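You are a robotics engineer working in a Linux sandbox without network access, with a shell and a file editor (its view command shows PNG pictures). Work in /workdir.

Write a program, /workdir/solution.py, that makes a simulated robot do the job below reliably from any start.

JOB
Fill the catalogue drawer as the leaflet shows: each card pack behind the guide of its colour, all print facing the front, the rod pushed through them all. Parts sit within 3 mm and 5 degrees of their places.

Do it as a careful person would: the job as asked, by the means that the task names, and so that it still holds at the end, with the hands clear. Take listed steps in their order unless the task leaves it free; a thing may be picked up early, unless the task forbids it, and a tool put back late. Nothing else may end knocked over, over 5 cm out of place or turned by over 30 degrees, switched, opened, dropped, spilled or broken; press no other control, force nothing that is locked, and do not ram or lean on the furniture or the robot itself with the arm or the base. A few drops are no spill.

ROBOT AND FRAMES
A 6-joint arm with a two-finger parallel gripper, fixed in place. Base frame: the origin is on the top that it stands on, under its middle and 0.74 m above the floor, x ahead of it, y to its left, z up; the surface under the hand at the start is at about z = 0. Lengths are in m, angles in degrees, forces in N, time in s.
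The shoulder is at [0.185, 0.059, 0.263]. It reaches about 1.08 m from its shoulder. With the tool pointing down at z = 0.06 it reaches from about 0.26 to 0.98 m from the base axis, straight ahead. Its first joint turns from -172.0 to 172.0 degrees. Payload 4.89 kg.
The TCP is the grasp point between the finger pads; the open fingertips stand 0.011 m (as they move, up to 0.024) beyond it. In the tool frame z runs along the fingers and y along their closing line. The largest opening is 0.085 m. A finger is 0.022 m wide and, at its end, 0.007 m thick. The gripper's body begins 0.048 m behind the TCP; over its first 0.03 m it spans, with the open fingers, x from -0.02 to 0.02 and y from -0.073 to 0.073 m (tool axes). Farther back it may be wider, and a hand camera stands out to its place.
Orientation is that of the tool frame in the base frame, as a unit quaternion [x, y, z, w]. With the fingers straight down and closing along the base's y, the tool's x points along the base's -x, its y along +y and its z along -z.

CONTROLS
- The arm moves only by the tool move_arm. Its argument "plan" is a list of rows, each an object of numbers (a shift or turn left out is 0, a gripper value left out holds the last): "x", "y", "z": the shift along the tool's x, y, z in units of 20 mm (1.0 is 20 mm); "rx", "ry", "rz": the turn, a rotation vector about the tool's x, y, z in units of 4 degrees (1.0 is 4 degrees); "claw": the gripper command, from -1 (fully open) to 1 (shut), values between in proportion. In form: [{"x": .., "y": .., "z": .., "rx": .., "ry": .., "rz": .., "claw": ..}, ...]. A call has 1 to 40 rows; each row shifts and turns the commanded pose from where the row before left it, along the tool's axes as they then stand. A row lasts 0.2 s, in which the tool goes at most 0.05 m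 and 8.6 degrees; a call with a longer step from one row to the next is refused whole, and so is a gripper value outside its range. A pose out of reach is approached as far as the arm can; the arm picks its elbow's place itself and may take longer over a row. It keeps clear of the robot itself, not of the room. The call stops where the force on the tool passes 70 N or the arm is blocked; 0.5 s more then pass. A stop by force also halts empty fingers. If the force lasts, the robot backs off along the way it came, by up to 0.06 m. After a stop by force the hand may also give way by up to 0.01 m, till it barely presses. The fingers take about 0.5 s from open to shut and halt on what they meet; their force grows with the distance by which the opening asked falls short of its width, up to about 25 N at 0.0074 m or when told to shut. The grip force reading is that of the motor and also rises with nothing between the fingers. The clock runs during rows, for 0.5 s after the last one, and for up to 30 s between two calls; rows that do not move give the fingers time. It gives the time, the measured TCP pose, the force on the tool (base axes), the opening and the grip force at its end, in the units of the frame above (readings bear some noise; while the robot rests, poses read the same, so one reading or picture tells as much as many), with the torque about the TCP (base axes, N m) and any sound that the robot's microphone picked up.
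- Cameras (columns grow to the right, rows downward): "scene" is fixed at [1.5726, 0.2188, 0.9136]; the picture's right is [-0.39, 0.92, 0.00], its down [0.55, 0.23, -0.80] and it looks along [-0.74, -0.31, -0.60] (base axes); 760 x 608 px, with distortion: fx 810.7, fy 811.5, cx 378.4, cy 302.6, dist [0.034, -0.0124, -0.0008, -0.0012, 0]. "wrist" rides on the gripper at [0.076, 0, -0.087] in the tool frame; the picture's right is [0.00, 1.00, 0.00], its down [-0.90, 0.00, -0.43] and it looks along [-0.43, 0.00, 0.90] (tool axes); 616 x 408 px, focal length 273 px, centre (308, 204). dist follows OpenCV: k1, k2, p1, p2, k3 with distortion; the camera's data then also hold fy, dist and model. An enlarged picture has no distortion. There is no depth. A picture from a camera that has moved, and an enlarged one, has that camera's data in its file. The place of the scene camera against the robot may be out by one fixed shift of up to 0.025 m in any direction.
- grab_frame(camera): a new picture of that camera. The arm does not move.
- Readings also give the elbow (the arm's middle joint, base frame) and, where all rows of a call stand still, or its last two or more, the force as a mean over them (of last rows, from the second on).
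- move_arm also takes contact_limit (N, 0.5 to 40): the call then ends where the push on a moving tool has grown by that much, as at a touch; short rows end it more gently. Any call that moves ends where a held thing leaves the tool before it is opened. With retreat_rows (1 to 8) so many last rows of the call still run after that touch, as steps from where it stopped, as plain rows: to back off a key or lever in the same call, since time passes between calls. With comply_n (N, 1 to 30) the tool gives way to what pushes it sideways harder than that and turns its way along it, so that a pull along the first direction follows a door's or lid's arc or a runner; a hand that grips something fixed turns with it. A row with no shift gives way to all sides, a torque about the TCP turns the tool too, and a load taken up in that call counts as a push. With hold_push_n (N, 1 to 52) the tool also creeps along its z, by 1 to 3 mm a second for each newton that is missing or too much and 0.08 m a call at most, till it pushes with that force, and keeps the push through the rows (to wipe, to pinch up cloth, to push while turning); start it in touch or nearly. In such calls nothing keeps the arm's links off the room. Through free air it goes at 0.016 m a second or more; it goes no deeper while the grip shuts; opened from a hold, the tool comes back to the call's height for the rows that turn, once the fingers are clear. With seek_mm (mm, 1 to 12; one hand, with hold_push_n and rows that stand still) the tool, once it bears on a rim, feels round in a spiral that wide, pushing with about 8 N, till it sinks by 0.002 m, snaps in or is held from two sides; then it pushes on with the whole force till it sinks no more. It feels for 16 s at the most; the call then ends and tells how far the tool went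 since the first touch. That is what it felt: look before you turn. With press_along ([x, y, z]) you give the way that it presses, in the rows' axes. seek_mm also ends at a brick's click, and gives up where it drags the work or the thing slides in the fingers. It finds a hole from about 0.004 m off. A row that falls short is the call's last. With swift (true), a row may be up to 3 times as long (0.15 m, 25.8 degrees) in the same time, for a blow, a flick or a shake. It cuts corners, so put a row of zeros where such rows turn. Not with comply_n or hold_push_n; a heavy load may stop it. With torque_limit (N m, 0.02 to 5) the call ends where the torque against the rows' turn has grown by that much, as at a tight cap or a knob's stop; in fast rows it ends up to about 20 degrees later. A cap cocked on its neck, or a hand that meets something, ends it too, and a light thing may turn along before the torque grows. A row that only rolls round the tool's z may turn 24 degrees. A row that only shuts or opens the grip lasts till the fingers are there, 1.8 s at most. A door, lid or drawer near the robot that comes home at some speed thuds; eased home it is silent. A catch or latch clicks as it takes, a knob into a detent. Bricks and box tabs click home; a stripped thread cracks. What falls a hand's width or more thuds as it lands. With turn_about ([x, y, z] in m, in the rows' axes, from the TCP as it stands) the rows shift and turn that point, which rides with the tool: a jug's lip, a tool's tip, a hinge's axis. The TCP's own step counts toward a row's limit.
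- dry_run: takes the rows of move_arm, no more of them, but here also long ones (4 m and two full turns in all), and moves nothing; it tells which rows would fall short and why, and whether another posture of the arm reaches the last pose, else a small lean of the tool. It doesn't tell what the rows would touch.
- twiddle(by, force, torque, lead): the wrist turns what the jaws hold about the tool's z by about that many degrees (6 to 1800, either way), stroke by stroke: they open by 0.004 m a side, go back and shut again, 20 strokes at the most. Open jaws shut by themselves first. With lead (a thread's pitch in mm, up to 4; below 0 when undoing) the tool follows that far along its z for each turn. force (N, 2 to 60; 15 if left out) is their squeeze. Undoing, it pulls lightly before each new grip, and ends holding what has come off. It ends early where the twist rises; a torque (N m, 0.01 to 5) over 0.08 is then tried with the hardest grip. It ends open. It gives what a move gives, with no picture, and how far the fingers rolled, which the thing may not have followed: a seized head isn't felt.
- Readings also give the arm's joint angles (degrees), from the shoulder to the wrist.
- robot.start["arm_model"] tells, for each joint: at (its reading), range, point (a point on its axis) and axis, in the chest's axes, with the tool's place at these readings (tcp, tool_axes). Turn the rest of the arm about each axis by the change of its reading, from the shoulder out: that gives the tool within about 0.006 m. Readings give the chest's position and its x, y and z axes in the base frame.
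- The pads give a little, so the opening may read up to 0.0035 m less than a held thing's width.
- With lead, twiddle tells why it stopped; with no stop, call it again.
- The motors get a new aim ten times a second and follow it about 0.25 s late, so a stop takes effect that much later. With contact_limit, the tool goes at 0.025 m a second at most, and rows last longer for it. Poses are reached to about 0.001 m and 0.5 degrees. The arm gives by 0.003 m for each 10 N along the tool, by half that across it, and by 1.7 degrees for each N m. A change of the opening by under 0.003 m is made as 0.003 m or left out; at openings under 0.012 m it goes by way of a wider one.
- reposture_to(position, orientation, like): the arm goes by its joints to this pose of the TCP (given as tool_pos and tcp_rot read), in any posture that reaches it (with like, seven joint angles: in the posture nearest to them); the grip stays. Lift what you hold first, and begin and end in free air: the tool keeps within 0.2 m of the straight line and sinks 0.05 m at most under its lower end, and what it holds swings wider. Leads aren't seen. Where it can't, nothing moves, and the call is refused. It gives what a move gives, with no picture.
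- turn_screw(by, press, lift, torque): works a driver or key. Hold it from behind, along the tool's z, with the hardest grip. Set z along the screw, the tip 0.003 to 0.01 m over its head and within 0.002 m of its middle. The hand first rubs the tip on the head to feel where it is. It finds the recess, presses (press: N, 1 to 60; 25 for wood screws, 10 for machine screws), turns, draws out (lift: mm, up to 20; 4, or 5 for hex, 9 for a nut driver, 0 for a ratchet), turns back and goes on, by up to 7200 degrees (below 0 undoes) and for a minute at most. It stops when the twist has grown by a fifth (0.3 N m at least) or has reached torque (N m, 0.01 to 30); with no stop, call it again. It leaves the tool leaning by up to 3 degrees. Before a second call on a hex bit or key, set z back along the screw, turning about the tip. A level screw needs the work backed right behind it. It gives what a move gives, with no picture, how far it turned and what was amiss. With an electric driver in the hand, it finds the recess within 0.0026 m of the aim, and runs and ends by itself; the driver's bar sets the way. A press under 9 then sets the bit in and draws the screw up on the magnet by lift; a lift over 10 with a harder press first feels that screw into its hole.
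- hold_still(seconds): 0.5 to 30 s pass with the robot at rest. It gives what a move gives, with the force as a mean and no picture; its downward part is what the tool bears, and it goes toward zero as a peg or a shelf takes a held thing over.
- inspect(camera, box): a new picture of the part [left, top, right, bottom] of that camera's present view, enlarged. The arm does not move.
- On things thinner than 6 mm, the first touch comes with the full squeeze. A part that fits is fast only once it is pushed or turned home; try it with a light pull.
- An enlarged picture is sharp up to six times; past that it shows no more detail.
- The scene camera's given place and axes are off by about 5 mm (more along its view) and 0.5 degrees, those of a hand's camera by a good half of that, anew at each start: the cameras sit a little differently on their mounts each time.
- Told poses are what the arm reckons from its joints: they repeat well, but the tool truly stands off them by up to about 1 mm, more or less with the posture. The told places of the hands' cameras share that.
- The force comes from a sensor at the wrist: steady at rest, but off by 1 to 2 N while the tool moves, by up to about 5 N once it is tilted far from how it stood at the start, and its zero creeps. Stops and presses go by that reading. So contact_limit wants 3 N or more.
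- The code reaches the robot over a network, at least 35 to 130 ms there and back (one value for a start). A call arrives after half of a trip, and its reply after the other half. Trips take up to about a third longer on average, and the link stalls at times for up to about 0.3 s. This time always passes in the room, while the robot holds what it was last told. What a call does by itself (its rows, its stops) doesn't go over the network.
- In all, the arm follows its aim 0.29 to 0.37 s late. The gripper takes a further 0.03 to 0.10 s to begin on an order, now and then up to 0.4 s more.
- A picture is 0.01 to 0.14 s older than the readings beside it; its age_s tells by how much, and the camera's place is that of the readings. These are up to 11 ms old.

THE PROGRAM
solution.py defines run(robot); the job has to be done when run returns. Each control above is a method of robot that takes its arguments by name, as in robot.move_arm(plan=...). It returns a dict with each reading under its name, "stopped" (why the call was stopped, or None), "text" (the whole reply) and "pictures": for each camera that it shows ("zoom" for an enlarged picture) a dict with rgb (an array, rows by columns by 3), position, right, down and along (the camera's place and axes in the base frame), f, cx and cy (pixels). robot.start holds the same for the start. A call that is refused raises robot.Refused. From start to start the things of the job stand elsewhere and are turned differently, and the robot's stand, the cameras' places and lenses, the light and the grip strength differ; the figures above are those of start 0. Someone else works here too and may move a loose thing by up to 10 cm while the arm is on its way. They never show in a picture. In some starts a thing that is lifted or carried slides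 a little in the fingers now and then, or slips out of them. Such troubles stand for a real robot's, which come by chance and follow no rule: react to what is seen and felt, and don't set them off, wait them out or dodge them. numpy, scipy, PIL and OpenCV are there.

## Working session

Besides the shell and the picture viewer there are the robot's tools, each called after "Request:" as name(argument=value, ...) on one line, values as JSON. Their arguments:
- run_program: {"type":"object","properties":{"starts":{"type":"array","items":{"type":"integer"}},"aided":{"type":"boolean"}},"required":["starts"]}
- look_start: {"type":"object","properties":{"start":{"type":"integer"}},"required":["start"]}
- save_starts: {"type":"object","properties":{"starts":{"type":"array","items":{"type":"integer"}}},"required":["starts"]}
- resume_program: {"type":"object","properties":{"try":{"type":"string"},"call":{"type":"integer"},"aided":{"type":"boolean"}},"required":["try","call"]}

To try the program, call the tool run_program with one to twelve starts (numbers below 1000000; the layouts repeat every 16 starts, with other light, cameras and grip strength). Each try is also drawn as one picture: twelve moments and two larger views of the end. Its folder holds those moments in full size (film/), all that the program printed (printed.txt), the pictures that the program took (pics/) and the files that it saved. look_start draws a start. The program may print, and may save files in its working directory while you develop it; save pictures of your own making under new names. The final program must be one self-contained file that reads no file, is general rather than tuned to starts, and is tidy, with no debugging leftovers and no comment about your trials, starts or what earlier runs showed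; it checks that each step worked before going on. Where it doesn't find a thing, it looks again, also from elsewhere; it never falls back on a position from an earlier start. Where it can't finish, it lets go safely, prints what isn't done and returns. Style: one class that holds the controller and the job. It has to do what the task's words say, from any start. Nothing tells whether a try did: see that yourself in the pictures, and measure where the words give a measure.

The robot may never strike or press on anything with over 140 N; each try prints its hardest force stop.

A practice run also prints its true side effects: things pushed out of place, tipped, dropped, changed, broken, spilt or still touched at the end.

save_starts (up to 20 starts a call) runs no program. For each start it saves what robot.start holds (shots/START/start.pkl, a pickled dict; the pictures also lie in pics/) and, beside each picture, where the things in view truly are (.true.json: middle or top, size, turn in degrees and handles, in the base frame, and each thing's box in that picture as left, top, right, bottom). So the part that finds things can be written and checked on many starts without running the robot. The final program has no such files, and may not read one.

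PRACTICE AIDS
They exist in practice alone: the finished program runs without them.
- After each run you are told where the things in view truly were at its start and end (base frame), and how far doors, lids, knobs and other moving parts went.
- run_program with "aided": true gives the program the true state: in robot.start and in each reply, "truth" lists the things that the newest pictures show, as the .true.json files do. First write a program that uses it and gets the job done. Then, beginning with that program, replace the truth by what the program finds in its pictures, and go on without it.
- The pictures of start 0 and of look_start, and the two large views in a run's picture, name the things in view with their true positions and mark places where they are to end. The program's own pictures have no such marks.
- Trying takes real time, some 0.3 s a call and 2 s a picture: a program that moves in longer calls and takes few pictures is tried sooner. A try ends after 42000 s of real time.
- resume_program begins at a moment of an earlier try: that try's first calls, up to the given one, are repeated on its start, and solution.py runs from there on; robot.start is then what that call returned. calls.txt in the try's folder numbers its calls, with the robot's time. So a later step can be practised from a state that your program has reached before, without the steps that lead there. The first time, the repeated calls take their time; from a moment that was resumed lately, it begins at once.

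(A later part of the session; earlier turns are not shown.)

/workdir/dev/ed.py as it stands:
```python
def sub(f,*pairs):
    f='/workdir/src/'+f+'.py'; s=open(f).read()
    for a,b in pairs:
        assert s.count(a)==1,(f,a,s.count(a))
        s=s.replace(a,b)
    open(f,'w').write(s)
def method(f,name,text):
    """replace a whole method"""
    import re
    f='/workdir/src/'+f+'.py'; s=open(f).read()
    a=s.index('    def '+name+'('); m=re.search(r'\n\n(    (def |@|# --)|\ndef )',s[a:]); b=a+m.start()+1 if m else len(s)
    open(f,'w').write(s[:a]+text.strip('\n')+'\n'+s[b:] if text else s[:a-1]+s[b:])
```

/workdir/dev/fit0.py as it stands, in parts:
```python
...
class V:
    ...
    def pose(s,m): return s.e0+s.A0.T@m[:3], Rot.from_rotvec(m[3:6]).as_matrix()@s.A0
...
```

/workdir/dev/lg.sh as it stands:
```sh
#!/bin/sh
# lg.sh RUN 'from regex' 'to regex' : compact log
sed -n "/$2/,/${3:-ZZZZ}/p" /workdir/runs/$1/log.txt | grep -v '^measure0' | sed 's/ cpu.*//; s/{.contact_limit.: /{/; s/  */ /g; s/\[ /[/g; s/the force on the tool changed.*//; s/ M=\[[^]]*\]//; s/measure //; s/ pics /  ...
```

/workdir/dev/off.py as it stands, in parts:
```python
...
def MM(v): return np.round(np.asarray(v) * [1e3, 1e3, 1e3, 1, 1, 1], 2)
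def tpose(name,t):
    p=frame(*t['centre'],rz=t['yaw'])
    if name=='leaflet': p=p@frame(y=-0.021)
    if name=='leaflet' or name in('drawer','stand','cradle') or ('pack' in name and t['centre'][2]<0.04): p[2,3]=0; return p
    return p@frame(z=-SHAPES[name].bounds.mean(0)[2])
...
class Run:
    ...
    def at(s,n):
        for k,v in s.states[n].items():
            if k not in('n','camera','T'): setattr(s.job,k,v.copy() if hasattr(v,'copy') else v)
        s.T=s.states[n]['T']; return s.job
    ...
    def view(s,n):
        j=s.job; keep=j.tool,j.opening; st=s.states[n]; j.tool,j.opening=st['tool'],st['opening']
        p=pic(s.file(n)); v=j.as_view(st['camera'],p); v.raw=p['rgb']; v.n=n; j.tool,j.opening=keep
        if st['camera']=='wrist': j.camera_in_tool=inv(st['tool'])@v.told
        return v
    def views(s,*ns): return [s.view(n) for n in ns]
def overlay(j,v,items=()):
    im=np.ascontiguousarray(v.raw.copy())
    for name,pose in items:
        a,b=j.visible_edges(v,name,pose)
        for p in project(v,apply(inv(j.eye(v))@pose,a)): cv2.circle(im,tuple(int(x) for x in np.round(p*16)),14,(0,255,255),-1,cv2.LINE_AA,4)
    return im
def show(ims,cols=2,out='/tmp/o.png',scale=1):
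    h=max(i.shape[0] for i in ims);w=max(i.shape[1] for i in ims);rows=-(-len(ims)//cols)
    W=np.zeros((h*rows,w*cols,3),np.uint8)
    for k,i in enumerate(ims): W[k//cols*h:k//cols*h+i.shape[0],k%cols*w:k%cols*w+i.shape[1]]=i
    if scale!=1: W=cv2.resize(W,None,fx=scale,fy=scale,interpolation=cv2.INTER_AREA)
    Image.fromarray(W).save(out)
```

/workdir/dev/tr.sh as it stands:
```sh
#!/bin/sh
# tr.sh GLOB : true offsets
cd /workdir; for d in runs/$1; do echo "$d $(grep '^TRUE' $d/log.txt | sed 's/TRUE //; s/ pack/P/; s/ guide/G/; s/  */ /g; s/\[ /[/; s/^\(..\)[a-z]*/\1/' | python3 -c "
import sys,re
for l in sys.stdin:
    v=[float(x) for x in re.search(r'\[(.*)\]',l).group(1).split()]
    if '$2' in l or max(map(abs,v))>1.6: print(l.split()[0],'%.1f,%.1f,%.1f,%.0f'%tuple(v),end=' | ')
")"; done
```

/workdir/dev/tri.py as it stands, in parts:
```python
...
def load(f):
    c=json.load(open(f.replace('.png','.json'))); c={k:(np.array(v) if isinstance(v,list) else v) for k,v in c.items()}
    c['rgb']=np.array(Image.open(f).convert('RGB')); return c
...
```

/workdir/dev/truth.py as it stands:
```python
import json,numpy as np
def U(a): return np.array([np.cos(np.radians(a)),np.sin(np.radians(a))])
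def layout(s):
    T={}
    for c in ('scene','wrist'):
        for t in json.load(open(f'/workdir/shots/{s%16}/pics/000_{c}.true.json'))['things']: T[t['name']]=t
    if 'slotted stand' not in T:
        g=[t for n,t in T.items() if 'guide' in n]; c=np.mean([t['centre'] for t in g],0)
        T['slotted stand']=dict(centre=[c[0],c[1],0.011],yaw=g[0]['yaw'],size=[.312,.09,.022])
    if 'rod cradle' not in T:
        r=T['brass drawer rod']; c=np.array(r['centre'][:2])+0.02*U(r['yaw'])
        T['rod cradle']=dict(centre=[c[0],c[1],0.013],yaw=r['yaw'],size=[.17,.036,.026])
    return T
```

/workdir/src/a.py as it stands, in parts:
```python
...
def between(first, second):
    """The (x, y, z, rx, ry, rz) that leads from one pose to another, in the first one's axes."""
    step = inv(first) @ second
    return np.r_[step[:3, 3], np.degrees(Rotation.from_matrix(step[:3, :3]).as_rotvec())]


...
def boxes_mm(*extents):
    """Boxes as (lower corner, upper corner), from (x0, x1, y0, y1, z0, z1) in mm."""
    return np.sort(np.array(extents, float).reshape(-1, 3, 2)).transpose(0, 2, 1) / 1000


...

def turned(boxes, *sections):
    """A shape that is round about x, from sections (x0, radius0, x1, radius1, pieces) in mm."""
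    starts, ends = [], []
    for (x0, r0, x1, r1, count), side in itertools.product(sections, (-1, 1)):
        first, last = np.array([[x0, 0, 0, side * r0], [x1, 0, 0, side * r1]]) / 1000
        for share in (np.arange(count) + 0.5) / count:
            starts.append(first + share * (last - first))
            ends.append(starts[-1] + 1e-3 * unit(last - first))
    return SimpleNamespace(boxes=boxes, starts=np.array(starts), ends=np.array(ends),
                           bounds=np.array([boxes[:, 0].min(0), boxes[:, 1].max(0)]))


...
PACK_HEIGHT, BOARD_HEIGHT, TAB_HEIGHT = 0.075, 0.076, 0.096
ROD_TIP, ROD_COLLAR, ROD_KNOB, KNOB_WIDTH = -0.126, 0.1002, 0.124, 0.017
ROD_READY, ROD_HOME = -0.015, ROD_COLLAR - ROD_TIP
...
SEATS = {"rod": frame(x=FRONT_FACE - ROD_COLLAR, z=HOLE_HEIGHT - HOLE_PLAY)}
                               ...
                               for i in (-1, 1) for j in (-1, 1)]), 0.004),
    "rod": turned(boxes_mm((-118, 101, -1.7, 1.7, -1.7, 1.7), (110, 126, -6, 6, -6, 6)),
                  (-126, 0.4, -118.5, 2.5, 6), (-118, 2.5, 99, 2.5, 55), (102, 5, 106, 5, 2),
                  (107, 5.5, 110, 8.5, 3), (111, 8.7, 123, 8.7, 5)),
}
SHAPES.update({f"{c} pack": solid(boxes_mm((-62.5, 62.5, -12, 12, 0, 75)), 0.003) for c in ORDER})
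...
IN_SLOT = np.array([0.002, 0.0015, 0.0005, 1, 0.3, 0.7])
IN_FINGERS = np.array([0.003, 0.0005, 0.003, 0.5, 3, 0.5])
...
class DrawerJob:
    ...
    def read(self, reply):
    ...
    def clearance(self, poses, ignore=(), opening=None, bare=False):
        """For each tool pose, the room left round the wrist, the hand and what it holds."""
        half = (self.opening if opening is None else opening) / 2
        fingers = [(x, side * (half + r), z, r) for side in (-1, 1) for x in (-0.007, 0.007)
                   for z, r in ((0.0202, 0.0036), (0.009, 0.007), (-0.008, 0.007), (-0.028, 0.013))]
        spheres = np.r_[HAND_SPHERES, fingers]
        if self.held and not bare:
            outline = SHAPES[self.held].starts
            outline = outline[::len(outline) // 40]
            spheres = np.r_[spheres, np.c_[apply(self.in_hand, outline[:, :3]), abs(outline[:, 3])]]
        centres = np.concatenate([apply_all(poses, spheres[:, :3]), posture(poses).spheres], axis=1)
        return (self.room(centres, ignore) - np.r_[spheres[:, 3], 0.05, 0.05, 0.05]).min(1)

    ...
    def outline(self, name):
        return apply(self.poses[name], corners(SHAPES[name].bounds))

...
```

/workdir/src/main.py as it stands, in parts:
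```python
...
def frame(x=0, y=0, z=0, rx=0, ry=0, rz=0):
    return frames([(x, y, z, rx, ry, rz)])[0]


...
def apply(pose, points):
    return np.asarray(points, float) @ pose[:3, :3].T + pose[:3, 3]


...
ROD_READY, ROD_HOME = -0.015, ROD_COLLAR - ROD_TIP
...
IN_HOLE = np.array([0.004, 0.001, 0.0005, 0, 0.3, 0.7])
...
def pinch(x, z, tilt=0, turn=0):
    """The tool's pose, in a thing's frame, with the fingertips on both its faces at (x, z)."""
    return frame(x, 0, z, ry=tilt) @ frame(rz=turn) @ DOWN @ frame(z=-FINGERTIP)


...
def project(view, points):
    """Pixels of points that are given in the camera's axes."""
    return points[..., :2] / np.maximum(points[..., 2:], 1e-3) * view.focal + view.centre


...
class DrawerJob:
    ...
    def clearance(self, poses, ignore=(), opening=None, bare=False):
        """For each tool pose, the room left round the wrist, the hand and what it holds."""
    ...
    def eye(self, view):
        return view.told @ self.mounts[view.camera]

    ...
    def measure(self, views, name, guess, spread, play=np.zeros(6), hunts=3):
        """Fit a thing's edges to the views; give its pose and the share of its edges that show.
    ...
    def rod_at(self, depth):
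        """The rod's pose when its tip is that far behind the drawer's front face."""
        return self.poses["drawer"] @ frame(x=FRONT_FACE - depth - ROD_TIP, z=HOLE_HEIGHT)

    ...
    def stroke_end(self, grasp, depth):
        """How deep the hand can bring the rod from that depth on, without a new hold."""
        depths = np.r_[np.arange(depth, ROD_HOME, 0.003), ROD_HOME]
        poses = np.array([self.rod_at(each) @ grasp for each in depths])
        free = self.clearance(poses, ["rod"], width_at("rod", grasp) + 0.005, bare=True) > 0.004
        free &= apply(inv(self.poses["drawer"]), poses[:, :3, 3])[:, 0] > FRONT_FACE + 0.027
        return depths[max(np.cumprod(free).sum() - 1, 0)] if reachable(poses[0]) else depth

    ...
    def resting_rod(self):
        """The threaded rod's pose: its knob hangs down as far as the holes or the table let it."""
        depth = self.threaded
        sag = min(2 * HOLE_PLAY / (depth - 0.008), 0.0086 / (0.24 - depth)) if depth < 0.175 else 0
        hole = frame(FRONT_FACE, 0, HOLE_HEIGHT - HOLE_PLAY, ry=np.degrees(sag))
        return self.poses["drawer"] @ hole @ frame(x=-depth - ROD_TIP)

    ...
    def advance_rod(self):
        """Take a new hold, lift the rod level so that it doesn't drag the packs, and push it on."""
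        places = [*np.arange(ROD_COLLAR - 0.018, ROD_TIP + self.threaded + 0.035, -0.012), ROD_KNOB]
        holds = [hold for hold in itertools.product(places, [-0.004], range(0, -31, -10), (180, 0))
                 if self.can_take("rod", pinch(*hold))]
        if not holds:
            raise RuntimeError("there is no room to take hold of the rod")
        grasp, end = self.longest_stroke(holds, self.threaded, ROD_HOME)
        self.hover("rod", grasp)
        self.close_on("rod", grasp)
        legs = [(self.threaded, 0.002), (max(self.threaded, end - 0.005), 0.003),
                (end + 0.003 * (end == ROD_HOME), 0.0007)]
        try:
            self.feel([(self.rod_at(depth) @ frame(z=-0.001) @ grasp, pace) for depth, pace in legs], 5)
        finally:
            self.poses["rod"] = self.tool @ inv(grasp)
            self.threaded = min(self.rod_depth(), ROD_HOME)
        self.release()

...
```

```bash
cd /workdir && dev/tr.sh '026*' P; dev/lg.sh 026_start32 '> start_rod' | grep -E "^rod|^!|CLOSE|feel|\{5\}|move 1 " | head -42 | cut -c1-130; python3 - <<'E'
import sys,time; sys.path.insert(0,'/workdir/dev')
from off import *
r=Run('024_start32'); j=r.at(329)
for t in (0,-10,-20,-30):
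  for tu in (0,180):
    g=pinch(.124,-.004,t,tu); p=j.rod_at(ROD_HOME)@g; print(t,tu,j.clearance(p[None],['rod'],.022,True)*1e3,apply(inv(j.poses['drawer']),p[:3,3])*1e3, j.stroke_end(g,.2))
E
```

```text
runs/026_start32 orP -0.5,1.0,0.0,-0 | whP -0.7,1.0,0.0,-0 | blP 0.2,-0.0,0.0,-0 | yeP -0.0,0.0,0.0,-0 | piP -1.2,0.0,0.0,1 | grP -1.4,0.0,0.0,-0 | 
rod [2, 4] match 0.88 moved [-0.49 0.65 0.43 0. -0.16 -0.05] ERR [-0.4 -0.4 0.9] yaw 0.6 tilt 15
rod [2, 4] match 0.39 moved [-0. -0.63 0.53 0. -0.07 -0.08] ERR [-40. 8.3 1. ] yaw -179.4 tilt 15
 #9 t=567 move 1 p=[496. -255.8 217. ] w=14.0 F=[0.6, 0.5, 0.6] 
rod [11] match 0.79 moved [-1.33 -0.51 -0.31 -0. 0.11 0.1 ] ERR [1. -0.1 0.6] yaw 0.7 tilt 15
CLOSE rod [2. 0. -6.] along [0.09 0. -1. ] dir -1.0
 #13 t=580 move 1 p=[351.5 -53.1 39.9] w=4.3 F=[0.5, 0.4, 1.4] 
rod [17, 18] match 0.93 moved [0.57 -0.42 0.79 0. -0.16 0.18] ERR [0.2 -0.4 1. ] yaw 0.6 tilt 15
 feel True vs seat [214.34 0.28 0.4 0.09 -0.06 0.34]
 feel True vs seat [149.57 0.14 -0.77 -0.02 -0.17 0.33]
 #25 t=611 move 1 p=[336.4 -217.3 33.6] w=7.9 F=[0.2, 0.0, 0.0] 
rod [29] match 0.76 moved [5.79 0.7 -0.33 0. 0.08 0.77] ERR [-6.3 -0.8 -0.5] yaw -0.1 tilt 15
 #31 t=620 move 1 p=[244.9 -294.1 167.3] w=25.9 F=[0.9, 0.4, 0.5] 
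CLOSE rod [124. 0. -4.] along [0.34 -0. -0.94] dir 1.0
 #34 t=627 move 1 p=[212.4 -216.6 26.5] w=15.5 F=[1.1, 0.3, 1.0] 
 #35 t=636 move 40 {5} p=[293.2 -216.6 35.3] w=15.5 F=[1.0, 0.7, -1.0] 
 feel True vs seat [75.98 0.22 -0.36 -0.16 -0.01 0.11]
 #36 t=637 move 1 p=[293.2 -216.6 35.2] w=19.4 F=[0.8, 0.2, -0.4] 
rod [40] match 0.66 moved [5.57 0.44 -0.13 0. 0.03 0.22] ERR [-12.5 -1.4 -0.5] yaw 0.3 tilt 15
rod [40] match 0.64 moved [6.74 0.08 -0.35 0. 0.1 0.62] ERR [-13.7 -1. -0.7] yaw 0.7 tilt 15
 #42 t=644 move 1 p=[358.3 -216.3 172.7] w=26.3 F=[0.5, 1.1, 0.6] 
CLOSE rod [124. 0. -4.] along [0. 0. -1.] dir -1.0
 #45 t=654 move 1 p=[283.6 -216.6 34.2] w=15.5 F=[0.5, 0.2, 1.2] 
 #46 t=661 move 34 {5} p=[353.2 -216.1 36.6] w=15.5 F=[-0.2, 1.0, 0.3] stopped in row 32: 
 feel False vs seat [7.78 0.12 -0.15 0.22 0.15 0.01]
 #47 t=662 move 1 p=[353.2 -216.1 36.5] w=19.4 F=[0.3, 0.5, 0.8] 
rod [51] match 0.44 moved [5.3 -0.5 0.02 -0. -0.02 -0.11] ERR [-13.1 -0.3 0.2] yaw -1.0 tilt 15
rod [51] match 0.46 moved [6.86 1.51 -0.29 0. 0.18 -0.99] ERR [-14.6 -2.3 -0.1] yaw -1.9 tilt 15
 #53 t=671 move 1 p=[296.4 -291.1 174. ] w=25.6 F=[0.7, 0.3, 0.7] 
CLOSE rod [124. 0. -4.] along [0. 0. -1.] dir -1.0
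 #56 t=677 move 1 p=[353.2 -215.7 36.3] w=15.5 F=[0.0, 0.4, 1.7] 
 #57 t=679 move 8 {5} p=[353.2 -216.2 36.5] w=15.5 F=[-0.2, 0.6, 1.4] stopped in row 7: 
 feel False vs seat [7.83 -0.16 -0.49 -0.12 0.03 0.12]
 #58 t=680 move 1 p=[353.3 -216.2 36.5] w=19.4 F=[0.2, 0.1, 1.2] 
rod [62] match 0.52 moved [7.17 0.11 -0.05 -0. 0.02 0.49] ERR [-15. -0.9 0.1] yaw 0.6 tilt 15
rod [62] match 0.59 moved [4.73 0.74 0.01 0. 0.01 0.17] ERR [-12.5 -1.6 0.2] yaw 0.3 tilt 15
 #64 t=689 move 1 p=[297.1 -290.9 174.1] w=25.6 F=[0.0, 0.2, 0.8] 
CLOSE rod [124. 0. -4.] along [0. 0. -1.] dir -1.0
 #67 t=695 move 1 p=[352.7 -216. 36.6] w=15.5 F=[-0.3, 1.2, 2.9] 
 #68 t=697 move 8 {5} p=[352.7 -215.9 36.6] w=15.5 F=[0.0, 0.4, 1.2] stopped in row 7: 
 feel False vs seat [8.39 -0.38 -0.64 0.1 -0.09 0.12]
 #69 t=698 move 1 p=[352.7 -215.9 36.6] w=19.4 F=[0.4, 0.5, 1.3] 
rod [73] match 0.52 moved [5.88 -0.05 -0.03 -0. 0.02 -0.32] ERR [-14.2 -0.8 0.2] yaw -0.2 tilt 15
0 0 [-3.5] [134.    0.   38.5] 0.2
0 180 [2.] [134.    0.   38.5] 0.22100000000000003
-10 0 [-7.7] [129.87   0.    38.14] 0.2
-10 180 [-7.7] [129.87   0.    38.14] 0.2
-20 0 [-14.75] [125.86   0.    37.06] 0.2
-20 180 [-14.67] [125.86   0.    37.06] 0.2
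-30 0 [-27.21] [122.1    0.    35.31] 0.2
-30 180 [-24.32] [122.1    0.    35.31] 0.2
```

```bash
cd /workdir && python3 - <<'E'
import sys,time; sys.path.insert(0,'/workdir/dev')
from off import *
r=Run('026_start32'); ims=[]
for n in (29,40,51,17):
    j=r.at(n); v=r.view(n); pose=j.poses['rod']
    if n in(40,51): pose=pose@frame(x=-.007)
    else: pose=j.measure([v],'rod',pose,IN_HOLE/4,hunts=0)[0]
    im=overlay(j,v,[('rod',pose)])
    if n==17:
        c=project(v,apply(inv(j.eye(v))@pose,(.11,0,0))).astype(int); im=cv2.resize(im[c[1]-50:c[1]+50,max(c[0]-75,0):c[0]+75],None,fx=4,fy=4)
    ims.append(im)
show(ims,2)
E
```

```text
(no output)
```

View /tmp/o.png

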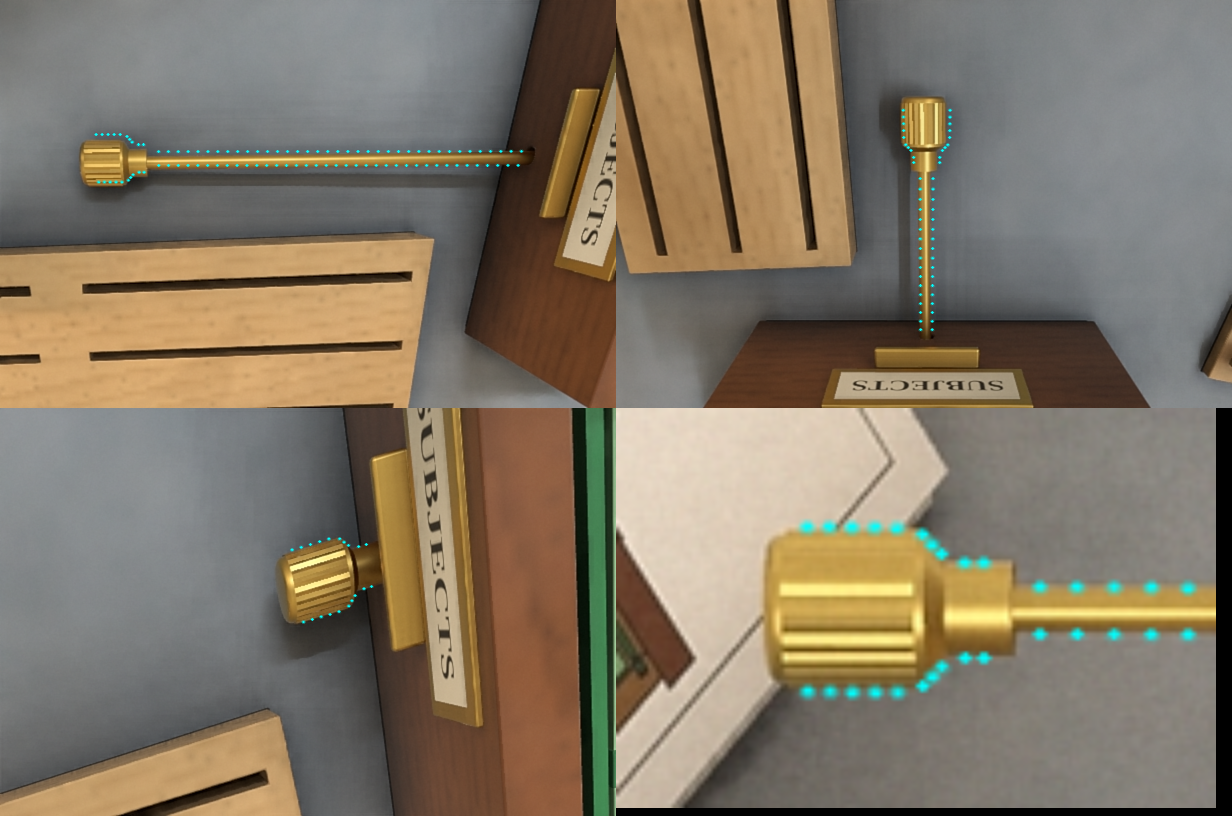

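```bash
cd /workdir && python3 - <<'E'
import sys; sys.path.insert(0,'dev')
from ed import *
sub('a',('''def turned(boxes, *sections):
    """A shape that is round about x, from sections (x0, radius0, x1, radius1, pieces) in mm."""
    starts, ends = [], []
''','''def turned(boxes, sections, rims):
    """A round shape, from sections (x0, radius0, x1, radius1, pieces) and rims (x, radius) in mm."""
    starts, ends = [], []
    for (x, radius), angle in itertools.product(rims, range(0, 360, 20)):
        starts.append(frame(rx=angle) @ [x, radius, 0, 0] / 1000)
        ends.append(frame(rx=angle) @ [x, radius, 1, 0] / 1000)
'''),
('''    "rod": turned(boxes_mm((-118, 101, -1.7, 1.7, -1.7, 1.7), (110, 126, -6, 6, -6, 6)),
                  (-126, 0.4, -118.5, 2.5, 6), (-118, 2.5, 99, 2.5, 55), (102, 5, 106, 5, 2),
                  (107, 5.5, 110, 8.5, 3), (111, 8.7, 123, 8.7, 5)),
''','''    "rod": turned(boxes_mm((-118, 101, -1.7, 1.7, -1.7, 1.7), (100, 110, -3.5, 3.5, -3.5, 3.5),
                           (109, 126, -5.5, 5.5, -5.5, 5.5)),
                  [(-126, 0.4, -118.5, 2.5, 6), (-118, 2.5, 99, 2.5, 55), (101, 5, 107, 5, 3),
                   (111, 8, 123, 8, 5)], [(100, 5), (109.7, 8), (125.7, 7)]),
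'''),
('''            outline = outline[::len(outline) // 40]
''','''            outline = outline[::len(outline) // 45]
'''),('0.124, 0.017','0.124, 0.016'))
sub('d',('0.0086 / (0.24 - depth)','0.0092 / (0.25 - depth)'),('[-0.004], range(0, -31, -10)','[-0.004], range(10, -31, -10)'))
E
sed -n '/^def importance/,/^def settle/p' src/a.py; cat > /tmp/t8.py <<'E'
import sys,time,re; sys.path.insert(0,'/workdir/dev')
from off import *
r=Run('026_start32')
for n,x in ((29,0),(40,-.007),(51,-.008),(62,-.008)):
    j=r.at(n); v=r.view(n); t=tpose('rod',r.T['rod']); t[2,3]=r.T['rod']['centre'][2]
    for dx in (-.008,0,.008):
        p,m=j.measure([v],'rod',j.poses['rod']@frame(x=x+dx),IN_HOLE); print(n,dx,f"{m:.2f}",MM(between(t,p))[:3],end=' | ')
    print()
for d in sorted(glob.glob('/workdir/runs/024*')):
    r=Run(os.path.basename(d)); L=open(d+'/log.txt').read()
    for ns in dict.fromkeys(re.findall(r'measure rod pics (\[.*?\])',L)):
        ns=eval(ns); j=r.at(ns[-1]); vs=r.views(*ns); t=frame(*r.T['rod']['centre'],rz=r.T['rod']['yaw'])
        if 'rod' not in j.poses: j.poses['cradle']=r.true['cradle']; j.poses['rod']=t
        p,m=j.measure(vs,'rod',j.poses['rod'] if len(ns)<4 else j.poses['drawer']@SEATS['rod'],IN_FINGERS if j.held else IN_SLOT); print(len(ns),f"{m:.2f}",MM(between(t,p))[:3],end=' | ')
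    print()
E
python3 /tmp/t8.py; python3 /tmp/t3.py
```

```text
def importance(scans, free):
    """Each piece's share in fixing the pose: a short end may count as much as a long side."""
    slopes = [scan.slopes * free / scan.scale / 0.001 for scan in scans]
    every = np.concatenate(slopes)
    doubt = inv(every.T @ every / len(every) + 0.3 * np.eye(12))
    shares = [(part @ doubt * part).sum(1) + 0.5 for part in slopes]
    return [part / sum(map(np.sum, shares)) for part in shares]


def settle(scans, free, total):
29 -0.008 0.87 [ 1.81  0.59 -0.02] | 29 0 0.88 [ 1.82  0.6  -0.05] | 29 0.008 0.87 [ 1.81  0.63 -0.04] | 
40 -0.008 0.84 [-0.15  1.07 -0.04] | 40 0 0.83 [-0.13  0.97 -0.05] | 40 0.008 0.84 [ 0.09  1.09 -0.12] | 
51 -0.008 0.73 [1.12 0.39 0.19] | 51 0 0.77 [1.12 1.14 0.2 ] | 51 0.008 0.76 [0.36 1.08 0.47] | 
62 -0.008 0.54 [-15.87   1.97   0.19] | 62 0 0.73 [ 1.18 -0.38  0.33] | 62 0.008 0.73 [1.07 1.59 0.15] | 
2 0.88 [0.41 0.41 1.01] | 1 0.81 [ 0.06 -0.03  0.95] | 2 0.92 [ 0.44 -0.54  0.72] | 4 0.79 [ 0.28 -1.09  0.43] | 
2 0.86 [0.32 0.05 0.89] | 1 0.67 [0.15 0.72 1.01] | 2 0.90 [0.33 0.11 1.04] | 
2 0.84 [-0.33 -0.56  0.33] | 1 0.82 [-0.46 -0.79  0.36] | 2 0.92 [ 0.35 -0.54  0.61] | 4 0.67 [0.18 0.53 0.17] | 
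2 0.89 [-0.28 -0.62  0.92] | 1 0.74 [-0.31 -0.36  1.04] | 2 0.89 [-0.81 -0.11  0.63] | 4 0.80 [-0.26 -0.94  0.56] | 

2 0.82 [ 0.05 -0.45  0.84] | 1 0.70 [-0.92 -0.64  0.88] | 2 0.89 [0.68 0.11 0.48] | 4 0.66 [-0.75 -0.93  1.01] | 
2 0.80 [0.5  0.25 0.44] | 1 0.66 [ 0.51 -0.93  0.44] | 2 0.81 [0.4  0.29 0.48] | 1 0.68 [ 0.33 -0.56  0.56] | 2 0.90 [0.   0.01 1.09] | 4 0.65 [ 0.44 -0.26  0.74] | 
2 0.84 [ 0.37 -0.06  1.3 ] | 1 0.82 [-0.24 -0.26  1.26] | 2 0.89 [-0.02  0.17  1.2 ] | 
0 0 [(2, 5, -1), 78, (58, 0, -1), 156, (124, 0, -1), 222, (124, -10, -1), 226] [26, 27, ('way', 5), 34, 32, 14] 3.6
1 -6 [(10, 5, -1), 87, (82, 0, -1), 180, (124, -10, -1), 226] [22, 27, ('way', 7), 35, 31] 2.9
2 -18 [(42, 20, 1), 72, (124, 20, 1), 153, (82, 0, -1), 180, (124, 0, -1), 222, (124, -10, -1), 226] [22, 23, ('way', 6), 27, 35, 32, 14] 2.6
3 16 [(34, 25, 1), 57, (124, -10, -1), 226] [6, 24, ('way', 7), 31] 4.8
4 -6 [(2, 5, -1), 78, (82, 0, -1), 180, (124, -10, -1), 226] [19, 27, ('way', 5), 35, 31] 2.5
5 -10 [(18, 0, -1), 117, (124, 0, -1), 222, (124, -10, -1), 226] [32, 27, ('way', 7), 32, 14] 3.1
6 0 [(42, 20, 1), 72, (124, 20, 1), 153, (124, 0, -1), 222, (124, -10, -1), 226] [20, 26, ('way', 7), 30, 32, 14] 2.6
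7 -4 [(42, 20, 1), 72, (124, -10, -1), 226] [11, 26, ('way', 7), 11] 2.5
8 2 [(10, 5, -1), 87, (124, -10, -1), 226] [21, 26, ('way', 7), 31] 5.2
9 -14 [(26, 5, -1), 102, (124, -10, -1), 226] [23, 26, ('way', 7), 31] 3.4
10 0 [(2, 5, -1), 78, (82, 0, -1), 180, (124, -10, -1), 226] [24, 27, ('way', 7), 35, 31] 3.2
11 -6 [(18, 0, -1), 114, (124, -10, -1), 226] [5, 26, ('way', 7), 25] 3.3
12 18 [(34, 20, 1), 63, (124, -10, -1), 226] [13, 25, ('way', 7), 31] 2.9
13 -12 [(34, 5, -1), 111, (124, -10, -1), 226] [23, 26, ('way', 7), 31] 3.4
14 -4 [(18, 0, -1), 117, (124, 0, -1), 222, (124, -10, -1), 226] [23, 27, ('way', 7), 32, 14] 3.4
15 -20 [(42, 15, 1), 78, (70, 0, -1), 168, (124, 0, -1), 222, (124, -10, -1), 226] [32, 27, ('way', 7), 35, 32, 14] 3.0
```

```bash
cd /workdir && cat > dev/mover.py <<'E'
import sys,pickle,glob,numpy as np
for d in sorted(glob.glob('/workdir/runs/'+sys.argv[1])):
    S=pickle.load(open(d+'/states.pkl','rb')); last={}; touched=set(); out=[]
    for st in S:
        touched.add(st['held'])
        for n,t in st['T'].items():
            if n in last and n not in touched and np.linalg.norm(np.subtract(t['centre'],last[n]))>.004: out.append((st['n'],n,np.round(np.subtract(t['centre'],last[n])*1e3).tolist()))
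            last[n]=t['centre']
    if out: print(d[14:],out)
E
python3 dev/mover.py '0[12]*'
```

```text
Traceback (most recent call last):
  File "/workdir/dev/mover.py", line 3, in <module>
    S=pickle.load(open(d+'/states.pkl','rb')); last={}; touched=set(); out=[]
                  ~~~~^^^^^^^^^^^^^^^^^^^^^^
FileNotFoundError: [Errno 2] No such file or directory: '/workdir/runs/010_start8/states.pkl'
```

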